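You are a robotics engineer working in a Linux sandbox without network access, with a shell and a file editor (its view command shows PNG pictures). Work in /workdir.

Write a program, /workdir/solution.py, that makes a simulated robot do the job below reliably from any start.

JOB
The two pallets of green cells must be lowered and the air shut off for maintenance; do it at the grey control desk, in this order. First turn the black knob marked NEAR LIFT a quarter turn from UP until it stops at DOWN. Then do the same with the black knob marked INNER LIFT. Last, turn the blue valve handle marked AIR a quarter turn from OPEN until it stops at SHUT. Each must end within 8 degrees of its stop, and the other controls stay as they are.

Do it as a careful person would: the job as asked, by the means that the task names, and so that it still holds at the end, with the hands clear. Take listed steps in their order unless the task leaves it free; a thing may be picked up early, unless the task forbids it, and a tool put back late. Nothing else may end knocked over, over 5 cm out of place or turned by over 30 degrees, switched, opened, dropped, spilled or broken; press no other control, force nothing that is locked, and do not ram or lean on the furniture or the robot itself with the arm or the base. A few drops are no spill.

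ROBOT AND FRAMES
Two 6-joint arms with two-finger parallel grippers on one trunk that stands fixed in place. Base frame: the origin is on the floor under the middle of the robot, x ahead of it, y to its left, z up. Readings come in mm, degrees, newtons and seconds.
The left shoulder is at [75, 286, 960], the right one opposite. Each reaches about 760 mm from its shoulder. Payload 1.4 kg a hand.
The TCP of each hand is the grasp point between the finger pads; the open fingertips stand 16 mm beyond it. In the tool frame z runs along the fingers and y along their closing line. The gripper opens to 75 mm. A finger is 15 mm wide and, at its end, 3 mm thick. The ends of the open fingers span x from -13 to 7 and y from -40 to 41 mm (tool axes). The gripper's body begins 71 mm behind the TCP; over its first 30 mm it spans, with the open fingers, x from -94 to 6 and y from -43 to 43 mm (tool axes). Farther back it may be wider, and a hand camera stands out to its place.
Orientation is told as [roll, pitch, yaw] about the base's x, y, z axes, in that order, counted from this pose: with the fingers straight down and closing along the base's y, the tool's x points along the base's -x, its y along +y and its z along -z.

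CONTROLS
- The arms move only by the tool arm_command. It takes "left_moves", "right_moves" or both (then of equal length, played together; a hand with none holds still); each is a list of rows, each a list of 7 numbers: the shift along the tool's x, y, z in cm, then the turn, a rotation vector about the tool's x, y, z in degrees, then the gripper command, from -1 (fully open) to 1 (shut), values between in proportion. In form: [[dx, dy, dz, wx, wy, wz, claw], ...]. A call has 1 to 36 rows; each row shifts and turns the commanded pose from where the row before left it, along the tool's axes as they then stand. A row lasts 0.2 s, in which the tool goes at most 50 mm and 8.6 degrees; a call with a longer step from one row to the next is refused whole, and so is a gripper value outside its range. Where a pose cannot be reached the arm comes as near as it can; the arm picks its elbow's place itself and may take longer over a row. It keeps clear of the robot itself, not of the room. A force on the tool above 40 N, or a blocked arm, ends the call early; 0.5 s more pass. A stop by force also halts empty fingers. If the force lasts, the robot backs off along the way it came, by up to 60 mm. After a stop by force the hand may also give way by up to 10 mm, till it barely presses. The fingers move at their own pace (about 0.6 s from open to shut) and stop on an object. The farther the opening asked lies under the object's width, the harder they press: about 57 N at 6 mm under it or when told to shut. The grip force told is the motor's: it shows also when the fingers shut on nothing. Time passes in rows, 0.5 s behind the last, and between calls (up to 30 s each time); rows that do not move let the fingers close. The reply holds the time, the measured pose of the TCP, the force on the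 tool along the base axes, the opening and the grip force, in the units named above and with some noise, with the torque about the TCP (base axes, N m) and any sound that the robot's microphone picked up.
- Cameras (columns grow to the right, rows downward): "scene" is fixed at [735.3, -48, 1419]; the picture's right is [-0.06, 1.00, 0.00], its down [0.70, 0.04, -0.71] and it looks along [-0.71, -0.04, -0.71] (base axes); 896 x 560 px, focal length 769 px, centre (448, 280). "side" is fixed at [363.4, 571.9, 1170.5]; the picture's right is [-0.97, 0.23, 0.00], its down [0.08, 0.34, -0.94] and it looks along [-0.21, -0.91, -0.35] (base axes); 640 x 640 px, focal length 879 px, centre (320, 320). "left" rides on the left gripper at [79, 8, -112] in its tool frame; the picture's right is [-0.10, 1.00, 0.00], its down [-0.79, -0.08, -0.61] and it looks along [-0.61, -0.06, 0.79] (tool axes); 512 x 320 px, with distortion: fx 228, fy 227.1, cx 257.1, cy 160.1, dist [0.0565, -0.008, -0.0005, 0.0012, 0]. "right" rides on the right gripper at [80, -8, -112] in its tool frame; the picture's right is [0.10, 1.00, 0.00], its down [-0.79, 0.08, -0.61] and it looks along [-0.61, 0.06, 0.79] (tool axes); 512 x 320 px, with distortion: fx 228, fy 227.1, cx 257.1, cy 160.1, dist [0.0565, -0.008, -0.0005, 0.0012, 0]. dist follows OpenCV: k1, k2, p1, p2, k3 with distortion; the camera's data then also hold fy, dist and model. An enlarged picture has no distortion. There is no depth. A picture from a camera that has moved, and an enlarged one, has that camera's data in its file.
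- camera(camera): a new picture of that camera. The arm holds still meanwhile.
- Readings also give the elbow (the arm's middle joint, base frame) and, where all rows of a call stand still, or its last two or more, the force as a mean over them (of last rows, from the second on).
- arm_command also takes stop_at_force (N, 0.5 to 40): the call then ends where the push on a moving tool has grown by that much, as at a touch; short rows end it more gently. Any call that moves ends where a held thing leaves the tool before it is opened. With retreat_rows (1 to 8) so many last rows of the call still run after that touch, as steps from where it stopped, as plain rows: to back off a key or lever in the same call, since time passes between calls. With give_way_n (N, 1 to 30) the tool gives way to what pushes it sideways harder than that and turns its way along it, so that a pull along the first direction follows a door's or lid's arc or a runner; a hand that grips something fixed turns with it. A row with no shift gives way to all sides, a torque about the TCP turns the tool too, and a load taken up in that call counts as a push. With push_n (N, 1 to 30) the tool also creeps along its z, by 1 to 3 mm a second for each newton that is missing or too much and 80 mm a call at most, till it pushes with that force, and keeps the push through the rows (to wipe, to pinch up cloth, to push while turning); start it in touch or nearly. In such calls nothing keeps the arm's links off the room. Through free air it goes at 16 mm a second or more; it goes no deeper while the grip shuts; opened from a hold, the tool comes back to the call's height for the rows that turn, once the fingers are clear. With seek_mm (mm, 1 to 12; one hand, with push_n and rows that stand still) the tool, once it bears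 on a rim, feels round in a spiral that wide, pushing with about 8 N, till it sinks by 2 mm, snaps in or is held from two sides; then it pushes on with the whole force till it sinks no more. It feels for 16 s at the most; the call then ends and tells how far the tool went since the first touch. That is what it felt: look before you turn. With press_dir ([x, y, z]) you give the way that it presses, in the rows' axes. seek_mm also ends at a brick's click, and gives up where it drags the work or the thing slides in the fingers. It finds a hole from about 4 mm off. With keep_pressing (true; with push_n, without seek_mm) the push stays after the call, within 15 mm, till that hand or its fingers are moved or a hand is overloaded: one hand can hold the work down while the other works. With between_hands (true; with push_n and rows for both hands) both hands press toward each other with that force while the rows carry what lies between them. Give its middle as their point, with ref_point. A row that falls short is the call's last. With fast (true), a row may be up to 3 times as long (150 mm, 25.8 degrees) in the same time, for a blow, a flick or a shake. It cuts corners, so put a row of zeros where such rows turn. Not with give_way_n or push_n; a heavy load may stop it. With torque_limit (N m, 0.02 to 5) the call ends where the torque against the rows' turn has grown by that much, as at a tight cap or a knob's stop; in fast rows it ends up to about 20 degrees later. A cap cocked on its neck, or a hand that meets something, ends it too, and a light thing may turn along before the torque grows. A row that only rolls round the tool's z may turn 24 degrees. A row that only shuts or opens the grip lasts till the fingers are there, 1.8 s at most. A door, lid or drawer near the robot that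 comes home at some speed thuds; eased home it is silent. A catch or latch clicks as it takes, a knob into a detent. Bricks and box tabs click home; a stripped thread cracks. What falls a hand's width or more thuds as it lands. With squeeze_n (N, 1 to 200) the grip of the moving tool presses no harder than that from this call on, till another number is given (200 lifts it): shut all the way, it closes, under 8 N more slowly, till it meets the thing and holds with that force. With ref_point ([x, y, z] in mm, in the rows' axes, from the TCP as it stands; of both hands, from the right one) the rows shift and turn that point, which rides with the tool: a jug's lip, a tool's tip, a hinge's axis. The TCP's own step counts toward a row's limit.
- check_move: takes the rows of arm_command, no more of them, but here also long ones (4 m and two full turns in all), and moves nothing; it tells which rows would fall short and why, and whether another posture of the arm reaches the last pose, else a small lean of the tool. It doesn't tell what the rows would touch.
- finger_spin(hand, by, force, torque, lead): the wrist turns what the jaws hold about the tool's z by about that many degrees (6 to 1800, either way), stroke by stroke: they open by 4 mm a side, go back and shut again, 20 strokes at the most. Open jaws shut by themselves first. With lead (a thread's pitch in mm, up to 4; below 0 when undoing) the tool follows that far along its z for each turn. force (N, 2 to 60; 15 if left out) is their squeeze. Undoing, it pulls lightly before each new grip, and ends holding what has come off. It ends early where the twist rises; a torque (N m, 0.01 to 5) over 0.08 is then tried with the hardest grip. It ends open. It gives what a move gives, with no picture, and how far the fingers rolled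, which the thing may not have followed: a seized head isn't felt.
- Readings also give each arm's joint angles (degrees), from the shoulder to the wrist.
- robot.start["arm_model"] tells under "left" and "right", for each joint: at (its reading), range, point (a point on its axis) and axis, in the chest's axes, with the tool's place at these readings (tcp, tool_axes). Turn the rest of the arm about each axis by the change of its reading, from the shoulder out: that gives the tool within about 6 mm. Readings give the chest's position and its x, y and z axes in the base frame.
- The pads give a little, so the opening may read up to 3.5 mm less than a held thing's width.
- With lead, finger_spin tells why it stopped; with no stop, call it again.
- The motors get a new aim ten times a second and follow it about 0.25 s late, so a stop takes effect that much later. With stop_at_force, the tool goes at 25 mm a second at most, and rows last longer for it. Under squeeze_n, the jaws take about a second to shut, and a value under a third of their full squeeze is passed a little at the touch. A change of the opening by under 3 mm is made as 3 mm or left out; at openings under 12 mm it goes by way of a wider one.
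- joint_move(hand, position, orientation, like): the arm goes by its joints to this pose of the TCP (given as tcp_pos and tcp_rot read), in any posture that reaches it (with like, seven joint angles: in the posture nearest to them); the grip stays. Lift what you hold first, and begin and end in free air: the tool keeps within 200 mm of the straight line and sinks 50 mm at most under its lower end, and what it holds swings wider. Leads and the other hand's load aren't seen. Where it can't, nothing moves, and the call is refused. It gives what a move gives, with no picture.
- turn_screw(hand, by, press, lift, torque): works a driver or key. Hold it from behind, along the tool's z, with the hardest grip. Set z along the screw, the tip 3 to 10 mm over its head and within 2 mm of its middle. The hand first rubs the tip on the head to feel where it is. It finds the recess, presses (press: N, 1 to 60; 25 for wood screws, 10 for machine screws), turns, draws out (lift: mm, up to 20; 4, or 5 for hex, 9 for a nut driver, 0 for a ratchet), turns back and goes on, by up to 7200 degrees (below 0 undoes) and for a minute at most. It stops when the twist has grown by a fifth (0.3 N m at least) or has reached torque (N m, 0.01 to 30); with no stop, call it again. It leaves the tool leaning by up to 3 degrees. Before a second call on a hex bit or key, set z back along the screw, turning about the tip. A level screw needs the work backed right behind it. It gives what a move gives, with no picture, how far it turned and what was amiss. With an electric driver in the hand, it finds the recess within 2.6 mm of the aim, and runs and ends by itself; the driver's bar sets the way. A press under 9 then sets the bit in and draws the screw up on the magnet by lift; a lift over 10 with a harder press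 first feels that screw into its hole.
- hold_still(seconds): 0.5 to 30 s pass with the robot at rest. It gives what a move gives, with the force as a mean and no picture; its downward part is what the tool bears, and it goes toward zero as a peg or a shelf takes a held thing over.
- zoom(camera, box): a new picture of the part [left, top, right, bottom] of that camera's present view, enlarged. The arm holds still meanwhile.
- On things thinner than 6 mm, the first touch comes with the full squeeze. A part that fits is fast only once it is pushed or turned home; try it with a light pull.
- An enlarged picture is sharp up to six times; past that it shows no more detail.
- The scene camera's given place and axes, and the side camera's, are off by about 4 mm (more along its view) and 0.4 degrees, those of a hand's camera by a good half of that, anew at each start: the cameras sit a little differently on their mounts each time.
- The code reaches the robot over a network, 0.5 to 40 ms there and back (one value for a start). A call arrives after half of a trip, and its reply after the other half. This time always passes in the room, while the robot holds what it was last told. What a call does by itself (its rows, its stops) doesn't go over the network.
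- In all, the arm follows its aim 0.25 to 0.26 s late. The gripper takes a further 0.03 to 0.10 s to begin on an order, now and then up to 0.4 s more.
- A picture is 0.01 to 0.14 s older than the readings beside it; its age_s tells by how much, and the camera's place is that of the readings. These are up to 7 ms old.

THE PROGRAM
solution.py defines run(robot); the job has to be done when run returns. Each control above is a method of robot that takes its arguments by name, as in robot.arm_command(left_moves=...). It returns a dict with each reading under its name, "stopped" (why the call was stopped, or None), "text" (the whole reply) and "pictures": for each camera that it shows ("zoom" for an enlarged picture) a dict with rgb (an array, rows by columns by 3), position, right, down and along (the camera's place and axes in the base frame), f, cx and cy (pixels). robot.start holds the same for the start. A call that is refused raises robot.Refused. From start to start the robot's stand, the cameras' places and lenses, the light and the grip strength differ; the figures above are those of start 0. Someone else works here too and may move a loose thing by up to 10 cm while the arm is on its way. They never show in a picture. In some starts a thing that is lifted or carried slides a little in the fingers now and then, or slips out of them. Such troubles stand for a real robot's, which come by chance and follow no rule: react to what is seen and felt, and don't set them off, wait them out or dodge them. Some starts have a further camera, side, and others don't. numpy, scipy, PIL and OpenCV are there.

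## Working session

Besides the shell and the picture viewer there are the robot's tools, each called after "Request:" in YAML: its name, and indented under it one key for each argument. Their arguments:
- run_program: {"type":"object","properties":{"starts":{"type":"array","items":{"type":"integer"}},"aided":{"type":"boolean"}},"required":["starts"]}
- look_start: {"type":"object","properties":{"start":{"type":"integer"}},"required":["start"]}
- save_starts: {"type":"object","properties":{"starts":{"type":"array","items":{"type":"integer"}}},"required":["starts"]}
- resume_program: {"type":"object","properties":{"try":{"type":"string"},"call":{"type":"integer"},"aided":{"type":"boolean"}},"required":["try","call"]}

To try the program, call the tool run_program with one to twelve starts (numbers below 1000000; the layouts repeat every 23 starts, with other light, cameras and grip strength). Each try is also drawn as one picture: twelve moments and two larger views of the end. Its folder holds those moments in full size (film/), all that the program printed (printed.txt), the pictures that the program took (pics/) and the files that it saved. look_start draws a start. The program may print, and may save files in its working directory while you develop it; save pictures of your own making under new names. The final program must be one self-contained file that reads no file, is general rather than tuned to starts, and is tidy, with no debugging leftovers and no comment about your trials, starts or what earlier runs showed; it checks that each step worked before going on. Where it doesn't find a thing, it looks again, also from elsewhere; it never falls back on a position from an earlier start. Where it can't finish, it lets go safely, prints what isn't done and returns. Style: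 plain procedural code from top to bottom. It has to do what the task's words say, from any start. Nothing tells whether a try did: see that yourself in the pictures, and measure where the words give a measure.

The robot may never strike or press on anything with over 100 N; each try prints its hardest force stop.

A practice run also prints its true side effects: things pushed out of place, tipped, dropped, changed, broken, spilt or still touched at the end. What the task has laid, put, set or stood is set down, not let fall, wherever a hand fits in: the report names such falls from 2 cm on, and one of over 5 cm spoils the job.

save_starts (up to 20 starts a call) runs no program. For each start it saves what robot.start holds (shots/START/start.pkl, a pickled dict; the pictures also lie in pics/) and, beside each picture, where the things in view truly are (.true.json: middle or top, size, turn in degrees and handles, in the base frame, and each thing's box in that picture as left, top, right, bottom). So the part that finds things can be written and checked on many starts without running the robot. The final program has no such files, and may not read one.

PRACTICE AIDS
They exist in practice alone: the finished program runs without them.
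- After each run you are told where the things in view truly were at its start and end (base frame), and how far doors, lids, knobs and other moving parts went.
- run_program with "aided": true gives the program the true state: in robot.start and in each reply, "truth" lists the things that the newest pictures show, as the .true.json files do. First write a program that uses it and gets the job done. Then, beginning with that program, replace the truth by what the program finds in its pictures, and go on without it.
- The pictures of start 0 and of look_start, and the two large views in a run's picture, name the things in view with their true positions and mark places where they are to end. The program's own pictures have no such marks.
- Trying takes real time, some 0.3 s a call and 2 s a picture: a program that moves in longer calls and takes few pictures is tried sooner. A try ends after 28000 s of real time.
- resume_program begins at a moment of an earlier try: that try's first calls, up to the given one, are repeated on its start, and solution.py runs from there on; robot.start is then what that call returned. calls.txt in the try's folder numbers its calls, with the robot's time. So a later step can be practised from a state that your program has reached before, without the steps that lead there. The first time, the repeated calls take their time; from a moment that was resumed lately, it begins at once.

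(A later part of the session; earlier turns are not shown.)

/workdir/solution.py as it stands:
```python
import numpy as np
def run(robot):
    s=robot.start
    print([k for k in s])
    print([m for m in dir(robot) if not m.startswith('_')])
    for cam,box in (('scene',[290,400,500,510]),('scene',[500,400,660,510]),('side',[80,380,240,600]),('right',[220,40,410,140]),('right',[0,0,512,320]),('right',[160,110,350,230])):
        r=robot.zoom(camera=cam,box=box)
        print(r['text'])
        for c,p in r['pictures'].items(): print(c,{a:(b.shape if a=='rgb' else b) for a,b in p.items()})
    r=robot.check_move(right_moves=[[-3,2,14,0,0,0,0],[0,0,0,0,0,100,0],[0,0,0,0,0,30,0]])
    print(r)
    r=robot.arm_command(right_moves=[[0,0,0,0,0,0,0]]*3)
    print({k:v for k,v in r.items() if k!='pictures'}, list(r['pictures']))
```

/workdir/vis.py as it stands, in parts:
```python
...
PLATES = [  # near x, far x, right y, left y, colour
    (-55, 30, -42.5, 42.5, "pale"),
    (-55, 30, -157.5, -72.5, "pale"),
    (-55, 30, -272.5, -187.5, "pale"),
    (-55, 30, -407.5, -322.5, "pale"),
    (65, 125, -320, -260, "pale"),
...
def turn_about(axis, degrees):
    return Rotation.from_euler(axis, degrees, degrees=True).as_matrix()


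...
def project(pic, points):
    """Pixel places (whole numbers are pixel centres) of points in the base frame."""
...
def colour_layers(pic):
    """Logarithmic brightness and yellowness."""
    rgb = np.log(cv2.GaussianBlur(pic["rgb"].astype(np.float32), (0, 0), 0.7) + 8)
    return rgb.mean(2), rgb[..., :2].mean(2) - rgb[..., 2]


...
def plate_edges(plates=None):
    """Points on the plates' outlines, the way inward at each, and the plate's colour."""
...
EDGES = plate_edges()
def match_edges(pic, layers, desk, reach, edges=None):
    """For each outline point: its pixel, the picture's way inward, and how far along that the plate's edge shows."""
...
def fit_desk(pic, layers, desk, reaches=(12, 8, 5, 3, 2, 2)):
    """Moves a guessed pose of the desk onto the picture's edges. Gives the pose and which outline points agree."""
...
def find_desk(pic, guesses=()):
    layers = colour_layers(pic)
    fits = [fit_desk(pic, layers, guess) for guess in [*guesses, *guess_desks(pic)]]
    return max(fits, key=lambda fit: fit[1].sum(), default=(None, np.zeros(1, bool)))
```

```bash
cd /workdir; cat > t2.py <<'E'
import pickle,json,time,sys
import vis
from vis import *
from scipy.sparse import lil_matrix
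np.set_printoptions(precision=2,suppress=True,linewidth=200)
res=pickle.load(open('res1.pkl','rb'))
pics={}
for i in range(40):
    s=pickle.load(open(f'shots/{i}/start.pkl','rb'))
    for c in s['pictures']:
        if res[i,c][1].sum()>280: pics[i,c]=s['pictures'][c]
pts,inw,col=EDGES
eid=[]
for k,pl in enumerate(PLATES):
    p,n,_=plate_edges([pl])
    eid+= [4*k+({(1,0):0,(-1,0):1,(0,1):2,(0,-1):3}[int(a[0]),int(a[1])]) for a in n]
eid=np.array(eid)
for cams in (('scene','side'),('left','right')):
  keys=[k for k in pics if k[1] in cams]
  NP=32+8
  H=np.zeros((NP,NP));g=np.zeros(NP);cnt=np.zeros(32)
  for k in keys:
    p=pics[k];axes,o=res[k][0]
    px,n,sh=match_edges(p,colour_layers(p),(axes,o),3)
    ok=np.isfinite(sh)&(np.abs(sh)<2)
    W=pts[ok]@axes.T+o;mid=W.mean(0)
    J=lambda d:((project(p,W+.1*d)-px[ok])*n[ok]).sum(1)*10
    A=np.stack([J(e) for e in np.eye(3)]+[J(np.cross(e,W-mid)/100) for e in np.eye(3)],1)
    B=np.zeros((ok.sum(),NP));r=np.arange(ok.sum())
    B[r,eid[ok]]=J(np.abs(inw[ok])@axes.T);B[r,32+eid[ok]//4]=J(axes[:,2])
    w=1/(1+(sh[ok]/1.0)**2)
    A=A*w[:,None];B=B*w[:,None];y=sh[ok]*w
    Q=np.linalg.qr(A)[0];B=B-Q@(Q.T@B)
    H+=B.T@B;g+=B.T@y;np.add.at(cnt,eid[ok],1)
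  pri=np.ones(NP)*1.;pri[:16]=30;pri[32:36]=1e4
  x=np.linalg.solve(H+np.diag(pri),g)
  for k,pl in enumerate(PLATES): print(np.array(pl[:4])+x[4*k:4*k+4],round(x[32+k],2),cnt[4*k:4*k+4])
E
python3 t2.py; cat > t3.py <<'E'
from vis import *
import json,pickle
def load(f):
    c={k:(np.array(v) if isinstance(v,list) else v) for k,v in json.load(open(f[:-4]+'.json')).items()}; c['rgb']=cv2.imread(f)[...,::-1].copy(); return c
if __name__=='__main__':
    res=pickle.load(open('res1.pkl','rb'))
    from scipy.optimize import least_squares
    P=[load(f'runs/003_start0/pics/00{i}_zoom.png') for i in (1,2,3)]
    D=[res[0,'scene'][0],res[0,'scene'][0],res[0,'side'][0]]
    D=[fit_desk(p,colour_layers(p),d,(6,3,2))[0] if 0 else d for p,d in zip(P,D)]
    def tri(obs):
        f=lambda x:np.concatenate([project(P[i],D[i][0]@x+D[i][1])-uv for i,uv in obs])
        s=least_squares(f,[0,0,0.]);return s.x.round(1),s.fun.round(1)
    print('inner line front',tri([(0,(680,208)),(2,(295,203))]),'back',tri([(0,(677,264)),(2,(242,207))]))
    print('near line front',tri([(0,(139,182)),(2,(274,33))]),'back',tri([(0,(131,238)),(2,(229,36))]))
    print('air line front',tri([(1,(552,310)),(2,(252,488))]),'back',tri([(1,(454,305)),(2,(251,446))]))
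    out=[]
    for p,d in zip(P,D):
        im=p['rgb'].copy()
        def draw(pts,c=(255,0,0)): cv2.polylines(im,[np.round(project(p,np.array(pts,float)@d[0].T+d[1])*8).astype(np.int32)],True,c,1,cv2.LINE_AA,3)
        a=np.linspace(0,2*np.pi,50)
        for y,r,b,f,ang in((0,17.5,17.5,23,90),(-115,14,14,21,180),(-230,14,14,21,180)):
            for z in (0.5,7): draw(np.c_[r*np.cos(a),y+r*np.sin(a),a*0+z])
            for z in (7,26): draw(np.array([[-b,-5,z],[f,-5,z],[f,5,z],[-b,5,z]])@turn_about('z',ang).T+[0,y,0],(0,255,0))
        out.append(im[:560])
    cv2.imwrite('pics/z.png',np.hstack(out)[:,380:,::-1])
E
python3 t3.py
```

```text
[-55.04  30.12 -42.65  42.52] -0.0 [ 681. 1299. 1248. 1123.]
[ -55.06   30.12 -157.6   -72.41] 0.0 [ 607. 1296. 1209. 1204.]
[ -55.07   30.09 -272.57 -187.38] 0.0 [ 617. 1279. 1166. 1173.]
[ -55.13   30.09 -407.56 -322.35] -0.0 [ 403.  896.  785. 1184.]
[  64.22  124.51 -320.05 -259.83] -0.04 [237. 445. 488. 553.]
[ 40.06 124.82 -42.4   42.17] -0.03 [1303.  735. 1105.  901.]
[  54.46  134.17 -429.7  -350.13] -0.02 [673. 485. 462. 703.]
[  69.58  119.24 -239.77  -70.17] 0.29 [2638. 1645.  494.  591.]
[-55.23  30.24 -42.74  42.4 ] 0.0 [1205. 1425. 1419. 1076.]
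[ -55.15   30.26 -157.57  -72.37] 0.0 [1340.  912. 1409. 1314.]
[ -55.14   30.23 -272.6  -187.25] -0.0 [1241. 1055. 1370. 1304.]
[ -55.26   30.22 -407.62 -322.25] -0.0 [ 545.  875.  756. 1190.]
[  64.03  124.73 -320.19 -259.72] 0.05 [217. 905. 735. 957.]
[ 40.12 125.06 -42.36  41.88] -0.02 [1424. 1156. 1290. 1382.]
[  54.78  134.1  -429.71 -350.21] 0.09 [1002.  662.  724.  887.]
[  70.17  117.29 -238.97  -70.77] 0.55 [2330. 1116.  712.  456.]
inner line front (array([ -16.9, -115.1,   25.8]), array([-0.2, -0.9, -0.9,  0.8])) back (array([  -2.7, -114.9,   26.5]), array([-0.1, -0.5, -0.5,  0.5]))
near line front (array([ -16.7, -230.5,   25.5]), array([-0. , -0.1, -0.1,  0.1])) back (array([  -2.5, -229.7,   26.2]), array([-0.1, -0.5, -0.5,  0.5]))
air line front (array([-0.5, 18.9, 26.4]), array([ 0.1,  0.2,  0.2, -0.2])) back (array([-0.7,  2.1, 26.3]), array([-0.2, -0.6, -0.6,  0.5]))
```

View /workdir/pics/z.png

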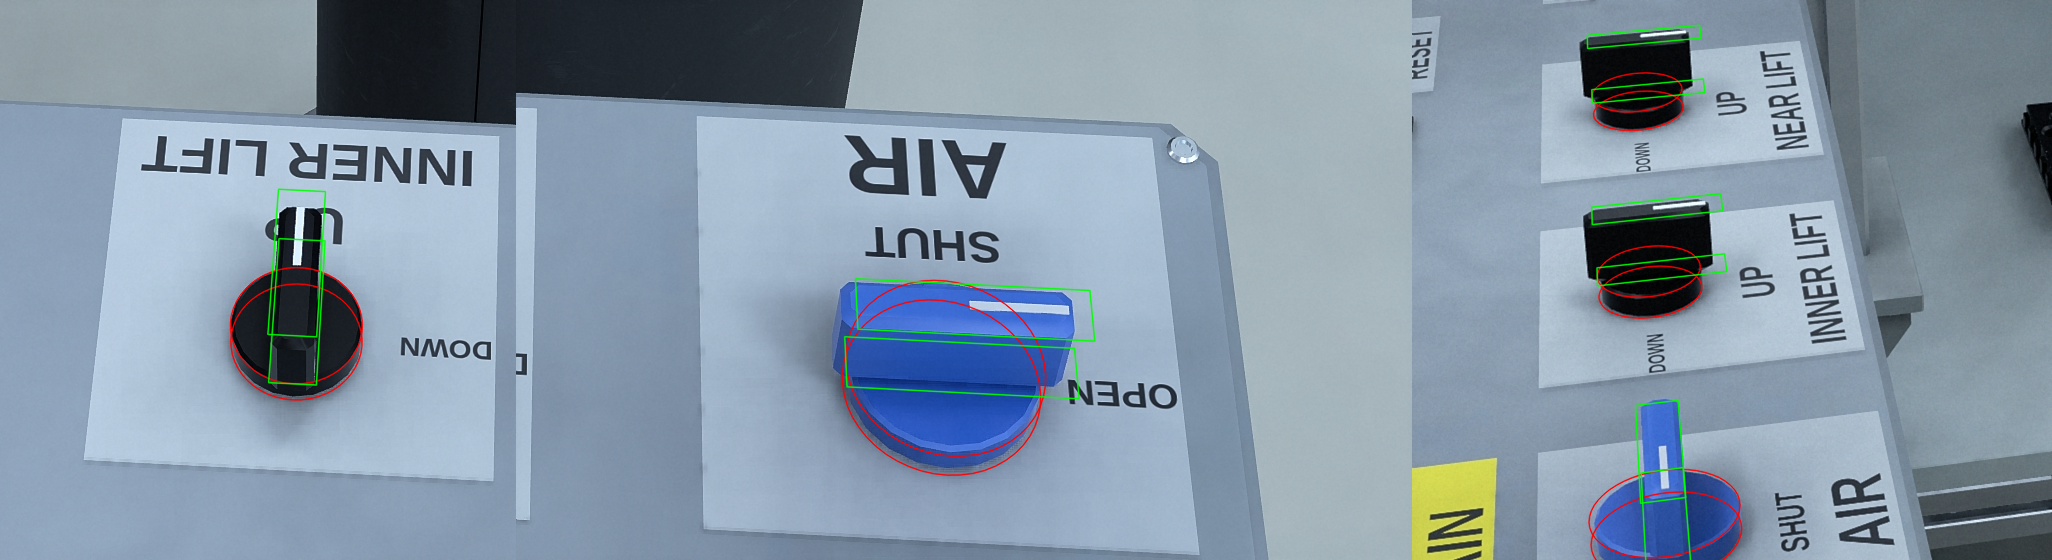

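```bash
cd /workdir; cat > t4.py <<'E'
from vis import *
import json,pickle
res=pickle.load(open('res1.pkl','rb'))
np.set_printoptions(precision=1,suppress=True,linewidth=200)
out=[]
for i,c in ((11,'side'),(16,'side'),(19,'scene'),(10,'scene')):
    p=pickle.load(open(f'shots/{i}/start.pkl','rb'))['pictures'][c]
    d=res[i,c][0]
    im=p['rgb'].copy()
    # box in desk frame
    X=(-75,130);Y=(-610,-500);Z=(0,260)
    for a in itertools.product((0,1),repeat=3):
        for k in range(3):
            if a[k]==0:
                b=list(a);b[k]=1
                q=project(p,np.array([[X[v[0]],Y[v[1]],Z[v[2]]] for v in (a,b)])@d[0].T+d[1]).round().astype(int)
                cv2.line(im,tuple(q[0].tolist()),tuple(q[1].tolist()),(255,0,0),1)
    im=np.pad(im,((0,640-im.shape[0]),(0,896-im.shape[1]),(0,0)))
    out.append(im)
cv2.imwrite('pics/z.png',np.vstack([np.hstack(out[:2]),np.hstack(out[2:])])[...,::-1])
R0=np.diag([-1.,1,-1])
rows=[]
for h in('left','right'):
  for i in range(12):
    s=pickle.load(open(f'shots/{i}/start.pkl','rb'));p=s['pictures'][h]
    R=Rotation.from_euler('xyz',s[h+'_tcp_rot'],degrees=True).as_matrix()@R0;t=np.array(s[h+'_tcp_pos'])
    if i<6: print(h,i,(p['position']-t)@R,(R.T@p['along'])*100,(R.T@p['right'])*100,p['f'],p['cx'],p['cy'])
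    row=[]
    for sg in(-1,1):
        uv=project(p,t+R@[0,sg*37.5,16])
        im=cv2.getRectSubPix(p['rgb'],(25,25),tuple(uv.tolist()));im=cv2.resize(im,None,fx=6,fy=6,interpolation=cv2.INTER_CUBIC)
        cv2.circle(im,(75,75),2,(255,0,0),-1);row.append(im)
    rows.append(np.vstack(row))
cv2.imwrite('pics/z2.png',np.vstack([np.hstack(rows[:12]),np.hstack(rows[12:])])[...,::-1])
E
python3 t4.py
```

```text
left 0 [  79.8    9.  -113.1] [-60.9  -6.   79.1] [-9.8 99.5 -0.1] 228.0 257.1 160.1
left 1 [  80.3    8.5 -112.3] [-61.   -5.7  79. ] [-9.6 99.5 -0.2] 228.0 257.1 160.1
left 2 [  78.8    7.7 -112.9] [-60.8  -5.9  79.1] [-9.8 99.5 -0.1] 228.0 257.1 160.1
left 3 [  78.7    8.  -112.6] [-60.9  -5.9  79.1] [-9.8 99.5 -0.1] 228.0 257.1 160.1
left 4 [  79.4    7.1 -112.8] [-61.   -5.8  79. ] [-9.6 99.5 -0.1] 228.0 257.1 160.1
left 5 [  79.6    6.7 -113. ] [-60.9  -5.9  79.1] [-9.7 99.5  0. ] 228.0 257.1 160.1
right 0 [  80.2   -7.6 -112. ] [-60.9   6.   79.1] [ 9.7 99.5 -0.1] 228.0 257.1 160.1
right 1 [  80.    -7.6 -111.9] [-61.   6.  79.] [ 9.8 99.5  0. ] 228.0 257.1 160.1
right 2 [  79.1   -7.2 -112. ] [-60.8   5.9  79.1] [ 9.6 99.5  0. ] 228.0 257.1 160.1
right 3 [  79.7   -7.1 -112.1] [-60.9   5.9  79.1] [ 9.7 99.5  0.1] 228.0 257.1 160.1
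right 4 [  79.2   -7.9 -112. ] [-61.    6.1  79.1] [ 9.9 99.5 -0. ] 228.0 257.1 160.1
right 5 [  78.8   -8.  -111.9] [-60.8   6.   79.2] [ 9.8 99.5 -0.1] 228.0 257.1 160.1
```

View /workdir/pics/z.png

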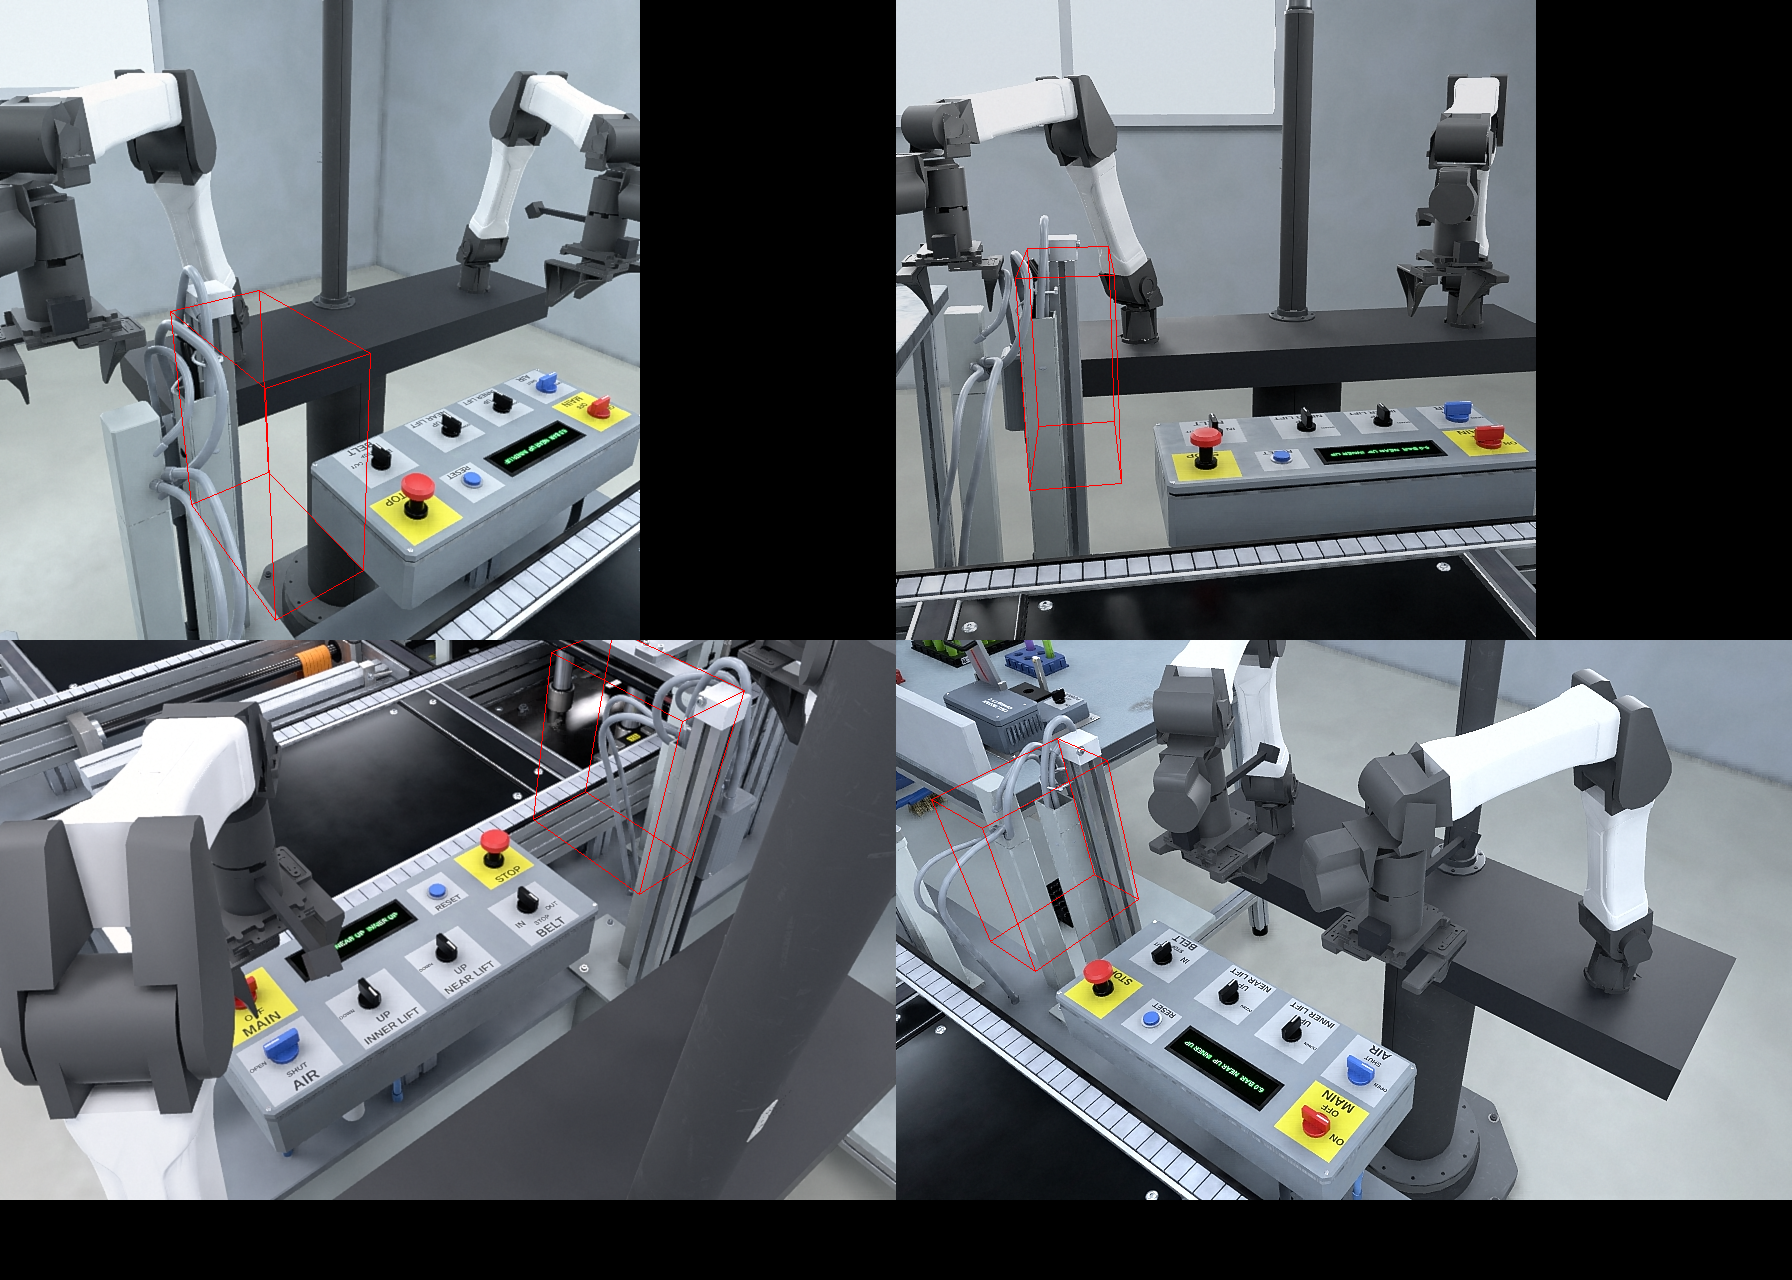

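View /workdir/pics/z2.png

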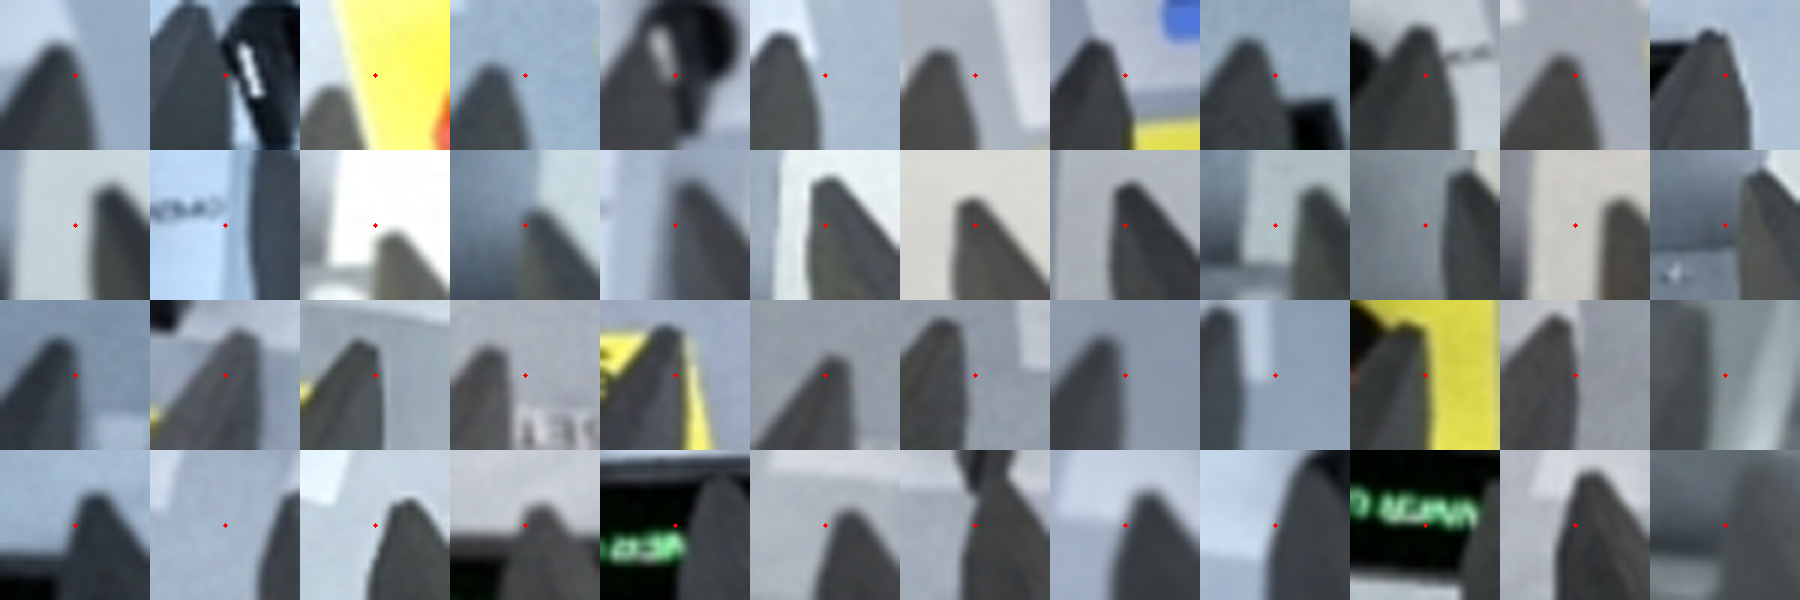

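Request:
save_starts:
  starts: [46,49,52,55,58,69,72,75,78,81,92,95,98,101,104,115,118,121,124,127]

```text
shots/46: start.pkl, pics/000_scene.true.json, pics/000_right.true.json, pics/000_left.true.json, pics/000_side.true.json
shots/49: start.pkl, pics/000_scene.true.json, pics/000_right.true.json, pics/000_left.true.json, pics/000_side.true.json
shots/52: start.pkl, pics/000_scene.true.json, pics/000_right.true.json, pics/000_left.true.json, pics/000_side.true.json
shots/55: start.pkl, pics/000_scene.true.json, pics/000_right.true.json, pics/000_left.true.json, pics/000_side.true.json
shots/58: start.pkl, pics/000_scene.true.json, pics/000_right.true.json, pics/000_left.true.json, pics/000_side.true.json
shots/69: start.pkl, pics/000_scene.true.json, pics/000_right.true.json, pics/000_left.true.json, pics/000_side.true.json
shots/72: start.pkl, pics/000_scene.true.json, pics/000_right.true.json, pics/000_left.true.json, pics/000_side.true.json
shots/75: start.pkl, pics/000_scene.true.json, pics/000_right.true.json, pics/000_left.true.json, pics/000_side.true.json
shots/78: start.pkl, pics/000_scene.true.json, pics/000_right.true.json, pics/000_left.true.json, pics/000_side.true.json
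shots/81: start.pkl, pics/000_scene.true.json, pics/000_right.true.json, pics/000_left.true.json, pics/000_side.true.json
shots/92: start.pkl, pics/000_scene.true.json, pics/000_right.true.json, pics/000_left.true.json, pics/000_side.true.json
shots/95: start.pkl, pics/000_scene.true.json, pics/000_right.true.json, pics/000_left.true.json, pics/000_side.true.json
shots/98: start.pkl, pics/000_scene.true.json, pics/000_right.true.json, pics/000_left.true.json, pics/000_side.true.json
shots/101: start.pkl, pics/000_scene.true.json, pics/000_right.true.json, pics/000_left.true.json, pics/000_side.true.json
shots/104: start.pkl, pics/000_scene.true.json, pics/000_right.true.json, pics/000_left.true.json, pics/000_side.true.json
shots/115: start.pkl, pics/000_scene.true.json, pics/000_right.true.json, pics/000_left.true.json, pics/000_side.true.json
shots/118: start.pkl, pics/000_scene.true.json, pics/000_right.true.json, pics/000_left.true.json, pics/000_side.true.json
shots/121: start.pkl, pics/000_scene.true.json, pics/000_right.true.json, pics/000_left.true.json, pics/000_side.true.json
shots/124: start.pkl, pics/000_scene.true.json, pics/000_right.true.json, pics/000_left.true.json, pics/000_side.true.json
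shots/127: start.pkl, pics/000_scene.true.json, pics/000_right.true.json, pics/000_left.true.json, pics/000_side.true.json
```

Request:
save_starts:
  starts: [138,141,144,147,150,161,164,167,170,173,184,187,190,193,196,207,210,213,216,219]

```text
shots/138: start.pkl, pics/000_scene.true.json, pics/000_right.true.json, pics/000_left.true.json, pics/000_side.true.json
shots/141: start.pkl, pics/000_scene.true.json, pics/000_right.true.json, pics/000_left.true.json, pics/000_side.true.json
shots/144: start.pkl, pics/000_scene.true.json, pics/000_right.true.json, pics/000_left.true.json, pics/000_side.true.json
shots/147: start.pkl, pics/000_scene.true.json, pics/000_right.true.json, pics/000_left.true.json, pics/000_side.true.json
shots/150: start.pkl, pics/000_scene.true.json, pics/000_right.true.json, pics/000_left.true.json, pics/000_side.true.json
shots/161: start.pkl, pics/000_scene.true.json, pics/000_right.true.json, pics/000_left.true.json, pics/000_side.true.json
shots/164: start.pkl, pics/000_scene.true.json, pics/000_right.true.json, pics/000_left.true.json, pics/000_side.true.json
shots/167: start.pkl, pics/000_scene.true.json, pics/000_right.true.json, pics/000_left.true.json, pics/000_side.true.json
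shots/170: start.pkl, pics/000_scene.true.json, pics/000_right.true.json, pics/000_left.true.json, pics/000_side.true.json
shots/173: start.pkl, pics/000_scene.true.json, pics/000_right.true.json, pics/000_left.true.json, pics/000_side.true.json
shots/184: start.pkl, pics/000_scene.true.json, pics/000_right.true.json, pics/000_left.true.json, pics/000_side.true.json
shots/187: start.pkl, pics/000_scene.true.json, pics/000_right.true.json, pics/000_left.true.json, pics/000_side.true.json
shots/190: start.pkl, pics/000_scene.true.json, pics/000_right.true.json, pics/000_left.true.json, pics/000_side.true.json
shots/193: start.pkl, pics/000_scene.true.json, pics/000_right.true.json, pics/000_left.true.json, pics/000_side.true.json
shots/196: start.pkl, pics/000_scene.true.json, pics/000_right.true.json, pics/000_left.true.json, pics/000_side.true.json
shots/207: start.pkl, pics/000_scene.true.json, pics/000_right.true.json, pics/000_left.true.json, pics/000_side.true.json
shots/210: start.pkl, pics/000_scene.true.json, pics/000_right.true.json, pics/000_left.true.json, pics/000_side.true.json
shots/213: start.pkl, pics/000_scene.true.json, pics/000_right.true.json, pics/000_left.true.json, pics/000_side.true.json
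shots/216: start.pkl, pics/000_scene.true.json, pics/000_right.true.json, pics/000_left.true.json, pics/000_side.true.json
shots/219: start.pkl, pics/000_scene.true.json, pics/000_right.true.json, pics/000_left.true.json, pics/000_side.true.json
```

Request:
save_starts:
  starts: [40,41,42,43,44,45,47,48,50,51,53,54,56,57,59,60,61,62,63,65]

```text
shots/40: start.pkl, pics/000_scene.true.json, pics/000_right.true.json, pics/000_left.true.json, pics/000_side.true.json
shots/41: start.pkl, pics/000_scene.true.json, pics/000_right.true.json, pics/000_left.true.json, pics/000_side.true.json
shots/42: start.pkl, pics/000_scene.true.json, pics/000_right.true.json, pics/000_left.true.json, pics/000_side.true.json
shots/43: start.pkl, pics/000_scene.true.json, pics/000_right.true.json, pics/000_left.true.json, pics/000_side.true.json
shots/44: start.pkl, pics/000_scene.true.json, pics/000_right.true.json, pics/000_left.true.json, pics/000_side.true.json
shots/45: start.pkl, pics/000_scene.true.json, pics/000_right.true.json, pics/000_left.true.json, pics/000_side.true.json
shots/47: start.pkl, pics/000_scene.true.json, pics/000_right.true.json, pics/000_left.true.json, pics/000_side.true.json
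shots/48: start.pkl, pics/000_scene.true.json, pics/000_right.true.json, pics/000_left.true.json, pics/000_side.true.json
shots/50: start.pkl, pics/000_scene.true.json, pics/000_right.true.json, pics/000_left.true.json, pics/000_side.true.json
shots/51: start.pkl, pics/000_scene.true.json, pics/000_right.true.json, pics/000_left.true.json, pics/000_side.true.json
shots/53: start.pkl, pics/000_scene.true.json, pics/000_right.true.json, pics/000_left.true.json, pics/000_side.true.json
shots/54: start.pkl, pics/000_scene.true.json, pics/000_right.true.json, pics/000_left.true.json, pics/000_side.true.json
shots/56: start.pkl, pics/000_scene.true.json, pics/000_right.true.json, pics/000_left.true.json, pics/000_side.true.json
shots/57: start.pkl, pics/000_scene.true.json, pics/000_right.true.json, pics/000_left.true.json, pics/000_side.true.json
shots/59: start.pkl, pics/000_scene.true.json, pics/000_right.true.json, pics/000_left.true.json, pics/000_side.true.json
shots/60: start.pkl, pics/000_scene.true.json, pics/000_right.true.json, pics/000_left.true.json, pics/000_side.true.json
shots/61: start.pkl, pics/000_scene.true.json, pics/000_right.true.json, pics/000_left.true.json, pics/000_side.true.json
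shots/62: start.pkl, pics/000_scene.true.json, pics/000_right.true.json, pics/000_left.true.json, pics/000_side.true.json
shots/63: start.pkl, pics/000_scene.true.json, pics/000_right.true.json, pics/000_left.true.json, pics/000_side.true.json
shots/65: start.pkl, pics/000_scene.true.json, pics/000_right.true.json, pics/000_left.true.json, pics/000_side.true.json
```

```bash
cd /workdir; cat > summ.py <<'E'
import pickle,json,numpy as np,os
rows=[]
for i in sorted(map(int,os.listdir('shots'))):
    s=pickle.load(open(f'shots/{i}/start.pkl','rb'))
    T={}
    for c in s['pictures']:
        for t in json.load(open(f'shots/{i}/pics/000_{c}.true.json'))['things']: T[t['name']]=t
    o=T['air valve']['pivot']
    L=np.array(s['left_tcp_pos']);R=np.array(s['right_tcp_pos'])
    rows.append([i,*o,*L,*R,len(s['pictures'])])
    if R[1]<-280 or L[1]>240 or len(s['pictures'])<4 or max(np.abs(s['left_tcp_rot']+s['right_tcp_rot']))>2: print(i,o,L,R,list(s['pictures']),s['left_tcp_rot'],s['right_tcp_rot'])
r=np.array(rows)
np.set_printoptions(precision=0,suppress=True,linewidth=200)
for y in (45,95,145):
    k=r[r[:,2]==y];print(y,len(k),k.min(0),k.max(0))
E
python3 summ.py
```

```text
11 [365.0, 145.0, 800.0] [350.3 178.8 960.4] [ 267.7 -567.3 1000.9] ['scene', 'right', 'left', 'side'] [-0.4, 0.2, -0.1] [0.1, -0.6, -0.4]
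16 [365.0, 145.0, 800.0] [308.1 125.4 960.9] [ 268.7 -570.3  987.2] ['scene', 'right', 'left', 'side'] [-0.6, 0.0, -0.3] [-1.1, -0.3, -0.2]
19 [365.0, 95.0, 800.0] [318.5  96.7 960.5] [ 228.9 -594.1 1021.4] ['scene', 'right', 'left', 'side'] [0.6, 0.3, -0.2] [-1.2, -0.4, -0.2]
54 [365.0, 145.0, 800.0] [350.1 176.4 961.1] [ 270.9 -568.6  991.9] ['scene', 'right', 'left', 'side'] [-0.2, 0.4, -0.3] [-0.7, -1.2, -0.3]
213 [365.0, 45.0, 800.0] [265.9  58.9 961.2] [ 159.1 -531.2  992.6] ['scene', 'right', 'left', 'side'] [-0.7, 0.0, -0.2] [-1.1, -0.5, -0.7]
45 50 [   0.  365.   45.  800.  259.   33.  960.  159. -531.  960.    4.] [ 219.  365.   45.  800.  325.  103. 1017.  372. -165. 1030.    4.]
95 26 [   1.  365.   95.  800.  254.   71.  960.  229. -594.  960.    4.] [  65.  365.   95.  800.  320.  146. 1020.  354. -117. 1021.    4.]
145 24 [   2.  365.  145.  800.  247.  109.  960.  252. -570.  960.    4.] [  62.  365.  145.  800.  371.  212. 1025.  323.  -66. 1024.    4.]
```

```bash
cd /workdir; cat > mot.py <<'E'

DOWNWARD = np.diag([-1.0, 1.0, -1.0])


def tool_pose(reply, hand):
    return turn_about("xyz", reply[hand + "_tcp_rot"]) @ DOWNWARD, np.array(reply[hand + "_tcp_pos"], float)


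def forward(robot, hand, joints):
    model = robot.start["arm_model"][hand]
    axes, place = np.array(robot.start["chest axes"], float).T, np.array(robot.start["chest position"], float)
    for axis, point, at, angle in zip(model["axis"], model["point"], model["at"], joints):
        turn = Rotation.from_rotvec(np.array(axis) * (angle - at), degrees=True).as_matrix()
        axes, place = axes @ turn, place + axes @ (point - turn @ point)
    return axes @ np.array(model["tool_axes"]).T, place + axes @ model["tcp"]


def angle_between(a, b):
    return np.degrees(Rotation.from_matrix(a.T @ b).magnitude())


def rows_through(poses, claw, step_mm=30, step_deg=7):
    rows = []
    for (axes_a, a), (axes_b, b) in zip(poses, poses[1:]):
        count = int(max(np.linalg.norm(b - a) / step_mm, angle_between(axes_a, axes_b) / step_deg)) + 1
        turn = Rotation.from_matrix(axes_a.T @ axes_b).as_rotvec(degrees=True) / count
        for k in range(count):
            axes = axes_a @ Rotation.from_rotvec(turn * k, degrees=True).as_matrix()
            rows.append([*((b - a) @ axes / count / 10).tolist(), *turn.tolist(), claw])
    return rows


def grip_axes(yaw, lean):
    return turn_about("z", yaw) @ DOWNWARD @ turn_about("y", -lean)
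E
cat > exp.py <<'E'

import pickle
np.set_printoptions(precision=1,suppress=True,linewidth=220)
LOG=[]
def rv(R): return Rotation.from_matrix(R).as_rotvec(degrees=True)
def run(robot):
    s=robot.start
    desk,ok=find_desk(s['pictures']['scene'])
    st={'r':s}
    def go(hand,poses,claw,**k):
        rows=rows_through([tool_pose(st['r'],hand)]+poses,claw)
        for i in range(0,len(rows),36):
            r=robot.arm_command(**{hand+'_moves':rows[i:i+36]},**k)
        st['r']=r
        A,p=tool_pose(r,hand)
        print(hand,'t',r['clock'],'miss',p-poses[-1][1],rv(A@poses[-1][0].T),'F',r[hand+'_contact_force'],r[hand+'_wrist_torque'],'q',r[hand+'_joint angles'],r['stopped'],list(r['pictures']))
    def look(hand,tag):
        r=robot.camera(camera=hand);p=r['pictures'][hand]
        d,ok=find_desk(p,[st.get(hand,desk)])
        st[hand]=d
        A,t=tool_pose(st['r'],hand)
        true=(d[0].T@A,(t-d[1])@d[0])
        print('   look',tag,ok.sum(),'tcp in desk',true[1],'dp',desk[0]@true[1]+desk[1]-t,'dR',rv(desk[0]@d[0].T), [k for k in r][:5])
        LOG.append((tag,hand,st['r'],p,d))
    for hand,other,y,lean in (('right','left',-230,0),('left','right',-115,15)):
        q=np.array(st['r'][other+'_joint angles'])
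        path=[forward(robot,other,q+[0,-k,0,0,0,0,0]) for k in (10,20,30)]
        path+=[forward(robot,other,q+[-q[0]*k,-30,0,0,0,0,-q[6]*k]) for k in (.5,1)]
        go(other,path,-1)
        tgt=lambda yaw,z:(desk[0]@grip_axes(yaw,lean),desk[0]@[0,y,z]+desk[1])
        go(hand,[tgt(0,150),tgt(0,85)],-1)
        look(hand,'hover')
        r=robot.arm_command(**{hand+'_moves':[[0,0,0,0,0,0,-1]]*3});print(np.array(r[hand+'_tcp_pos'])-st['r'][hand+'_tcp_pos']);st['r']=r
        for k in range(2): go(hand,[tgt(0,85)],-1)
        for claw in (-1,0,1):
            r=robot.arm_command(**{hand+'_moves':[[0,0,0,0,0,0,claw]]*4});st['r']=r
            A,t=tool_pose(r,hand);w=r[hand+'_gripper_width']
            p=robot.camera(camera=hand)['pictures'][hand]
            for sg in (-1,1) if claw<1 else (0,):
                u,v=project(p,t+A@[0,sg*w/2,10])
                z=robot.zoom(camera=hand,box=[int(u-48),int(v-30),int(u+48),int(v+30)])['pictures']['zoom']
                LOG.append(('tip',hand,r,z,(sg,w)))
        for cam in('scene','side'):
            p=s['pictures'][cam];u,v=project(p,t+A@[0,0,-10])
            try: robot.zoom(camera=cam,box=[int(u-60),int(v-50),int(u+60),int(v+50)])
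            except robot.Refused as e: print(e)
        go(hand,[tgt(0,70)],0);look(hand,'low')
        for yaw in (-30,-60,-90,-60,-30,0):
            go(hand,[tgt(yaw,70)],0);look(hand,f'yaw{yaw}')
        go(hand,[tgt(0,170)],0)
    pickle.dump(LOG,open('log.pkl','wb'))
E
cat vis.py mot.py exp.py > solution.py
```

```text
(no output)
```

Request:
run_program:
  starts: [0]

```text
start 0: the program ran to its end; ended at 57 s after 68 calls; force stops 0; side effects: none; picture: runs/007_start0/film.png
truly, at the start (base frame, mm): near lift switch middle [365.0, -185.0, 812.0], turned to 0.0 degrees (shut 0.0, open 90.0); inner lift switch middle [365.0, -70.0, 812.0], turned to 0.0 degrees (shut 0.0, open 90.0); air valve middle [365.0, 45.0, 811.0], turned to 90.0 degrees (shut 0.0, open 90.0); belt switch middle [365.0, -320.0, 812.0], turned to 0.0 degrees (shut -60.0, open 60.0); reset button middle [460.0, -245.0, 805.0], slid to -0.0 (shut 0.0, open 4.0); emergency stop button middle [460.0, -345.0, 835.0], slid to 0.0 (shut 0.0, open 8.0); main switch middle [460.0, 45.0, 811.0], turned to 90.0 degrees (shut 0.0, open 90.0)
truly, at the end (base frame, mm): near lift switch middle [365.0, -185.0, 812.0], turned to 0.0 degrees (shut 0.0, open 90.0); inner lift switch middle [365.0, -70.0, 812.0], turned to 0.0 degrees (shut 0.0, open 90.0); air valve middle [365.0, 45.0, 811.0], turned to 90.0 degrees (shut 0.0, open 90.0); main switch middle [460.0, 45.0, 811.0], turned to 90.0 degrees (shut 0.0, open 90.0); reset button middle [460.0, -245.0, 805.0], slid to -0.0 (shut 0.0, open 4.0); belt switch middle [365.0, -320.0, 812.0], turned to 0.0 degrees (shut -60.0, open 60.0); emergency stop button middle [460.0, -345.0, 835.0], slid to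 0.0 (shut 0.0, open 8.0)
truly, parts that move: near lift switch turns from 0 (shut) to 90 (open) degrees: 0 at the start, 0 to 0 on the way, 0 at the end; inner lift switch turns from 0 (shut) to 90 (open) degrees: 0 at the start, 0 to 0 on the way, 0 at the end; air valve turns from 0 (shut) to 90 (open) degrees: 90 at the start, 90 to 90 on the way, 90 at the end; belt switch turns from -60 (shut) to 60 (open) degrees: 0 at the start, 0 to 0 on the way, 0 at the end; reset button slides from 0 (shut) to 4 (open) mm: -0 at the start, -0 to -0 on the way, -0 at the end; emergency stop button slides from 0 (shut) to 8 (open) mm: 0 at the start, 0 to 0 on the way, 0 at the end; main switch turns from 0 (shut) to 90 (open) degrees: 90 at the start, 90 to 90 on the way, 90 at the end
n desk [  -1.5 -115.7   85.3] dp [-3.6 -1.9 -1.3] dR [ 0.7 -2.   1.6] ['stopped', 'text', 'taken', 'pictures']
[-0.3  0.3 -0.9]
left t 36.5 miss [-0.1  1.2  0.8] [-0.  -0.1  0.2] F [-0.7, 1.7, -0.9] [0.03, -0.05, -0.05] q [50.6, 46.8, 0.0, 58.9, 65.0, 101.4, 49.7] None []
left t 37.3 miss [ 0.2 -1.1  3.3] [-0.5 -0.1  0. ] F [-3.2, 5.0, -1.4] [-0.01, -0.06, -0.06] q [50.6, 46.8, 0.0, 58.2, 65.2, 101.1, 49.6] None []
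left t 43.2 miss [ 0.  -1.6  4.5] [-0.5 -0.1  0. ] F [0.6, 0.3, 1.5] [0.04, 0.04, 0.01] q [50.7, 47.1, 0.0, 60.9, 62.3, 101.1, 49.7] None []
   look low 376 tcp in desk [  -3.5 -118.6   74. ] dp [-3.5 -2.  -0.5] dR [ 0.6 -2.   1.6] ['stopped', 'text', 'taken', 'pictures']
left t 45.2 miss [-0.9  1.7 -9.5] [1.2 0.5 0.6] F [3.7, -3.5, 0.9] [0.04, 0.01, 0.04] q [50.7, 47.0, 0.0, 64.4, 56.2, 95.5, 20.5] None []
   look yaw-30 369 tcp in desk [  -4.9 -114.3   59.3] dp [-4.  -1.  -1.1] dR [ 0.8 -1.8  1.7] ['stopped', 'text', 'taken', 'pictures']
left t 47.2 miss [-2.2  0.3 -6.3] [ 0.5  0.6 -0.2] F [-4.2, 6.0, -3.0] [-0.03, -0.11, 0.07] q [50.7, 46.1, 0.0, 65.3, 54.9, 87.3, -9.1] None []
   look yaw-60 273 tcp in desk [  -6.2 -114.6   61.4] dp [-4.   0.1 -2.3] dR [ 0.8 -1.8  2. ] ['stopped', 'text', 'taken', 'pictures']
left t 49.2 miss [ 0.4 -0.6  4.1] [-0.5 -0.4  0.1] F [-3.2, 3.8, -2.5] [-0.01, -0.09, 0.09] q [50.6, 45.9, 0.0, 63.1, 58.9, 80.3, -38.4] None []
   look yaw-90 243 tcp in desk [  -5.9 -115.2   71.8] dp [-6.3  0.4 -2.2] dR [ 1.  -2.7  1.5] ['stopped', 'text', 'taken', 'pictures']
left t 51.1 miss [-0.2 -2.   1.5] [-0.4  0.3 -1. ] F [-2.6, 2.4, -1.5] [-0.07, 0.0, -0.09] q [50.6, 45.7, 0.0, 64.3, 55.4, 86.7, -10.0] None []
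   look yaw-60 275 tcp in desk [  -5.1 -118.    69.6] dp [-4.9 -1.  -1.8] dR [ 0.7 -1.6  1.6] ['stopped', 'text', 'taken', 'pictures']
left t 53.1 miss [-0.7  1.3 -1.2] [0.2 0.  0.3] F [-4.1, 6.5, -2.1] [-0.1, -0.02, -0.08] q [50.6, 45.5, 0.0, 65.1, 55.8, 95.1, 20.1] None []
   look yaw-30 352 tcp in desk [  -5.  -115.8   67.5] dp [-4.4 -2.1 -1.3] dR [ 0.6 -1.8  1.4] ['stopped', 'text', 'taken', 'pictures']
left t 55.1 miss [ 1.4 -1.7  7.5] [-1.1 -0.8 -0.2] F [-3.6, 3.7, -0.5] [-0.06, 0.0, -0.1] q [50.6, 46.1, 0.0, 62.0, 61.2, 101.2, 49.3] None []
   look yaw0 382 tcp in desk [  -2.9 -119.3   76.7] dp [-4.3 -2.7 -0.8] dR [ 0.5 -1.9  1.4] ['stopped', 'text', 'taken', 'pictures']
left t 57.0 miss [-0.4  0.8 -6.3] [-0.1  0.1  0.1] F [-4.9, 7.1, -3.4] [-0.05, 0.01, -0.05] q [50.5, 52.2, 0.0, 30.9, 87.5, 101.2, 49.6] None []
```

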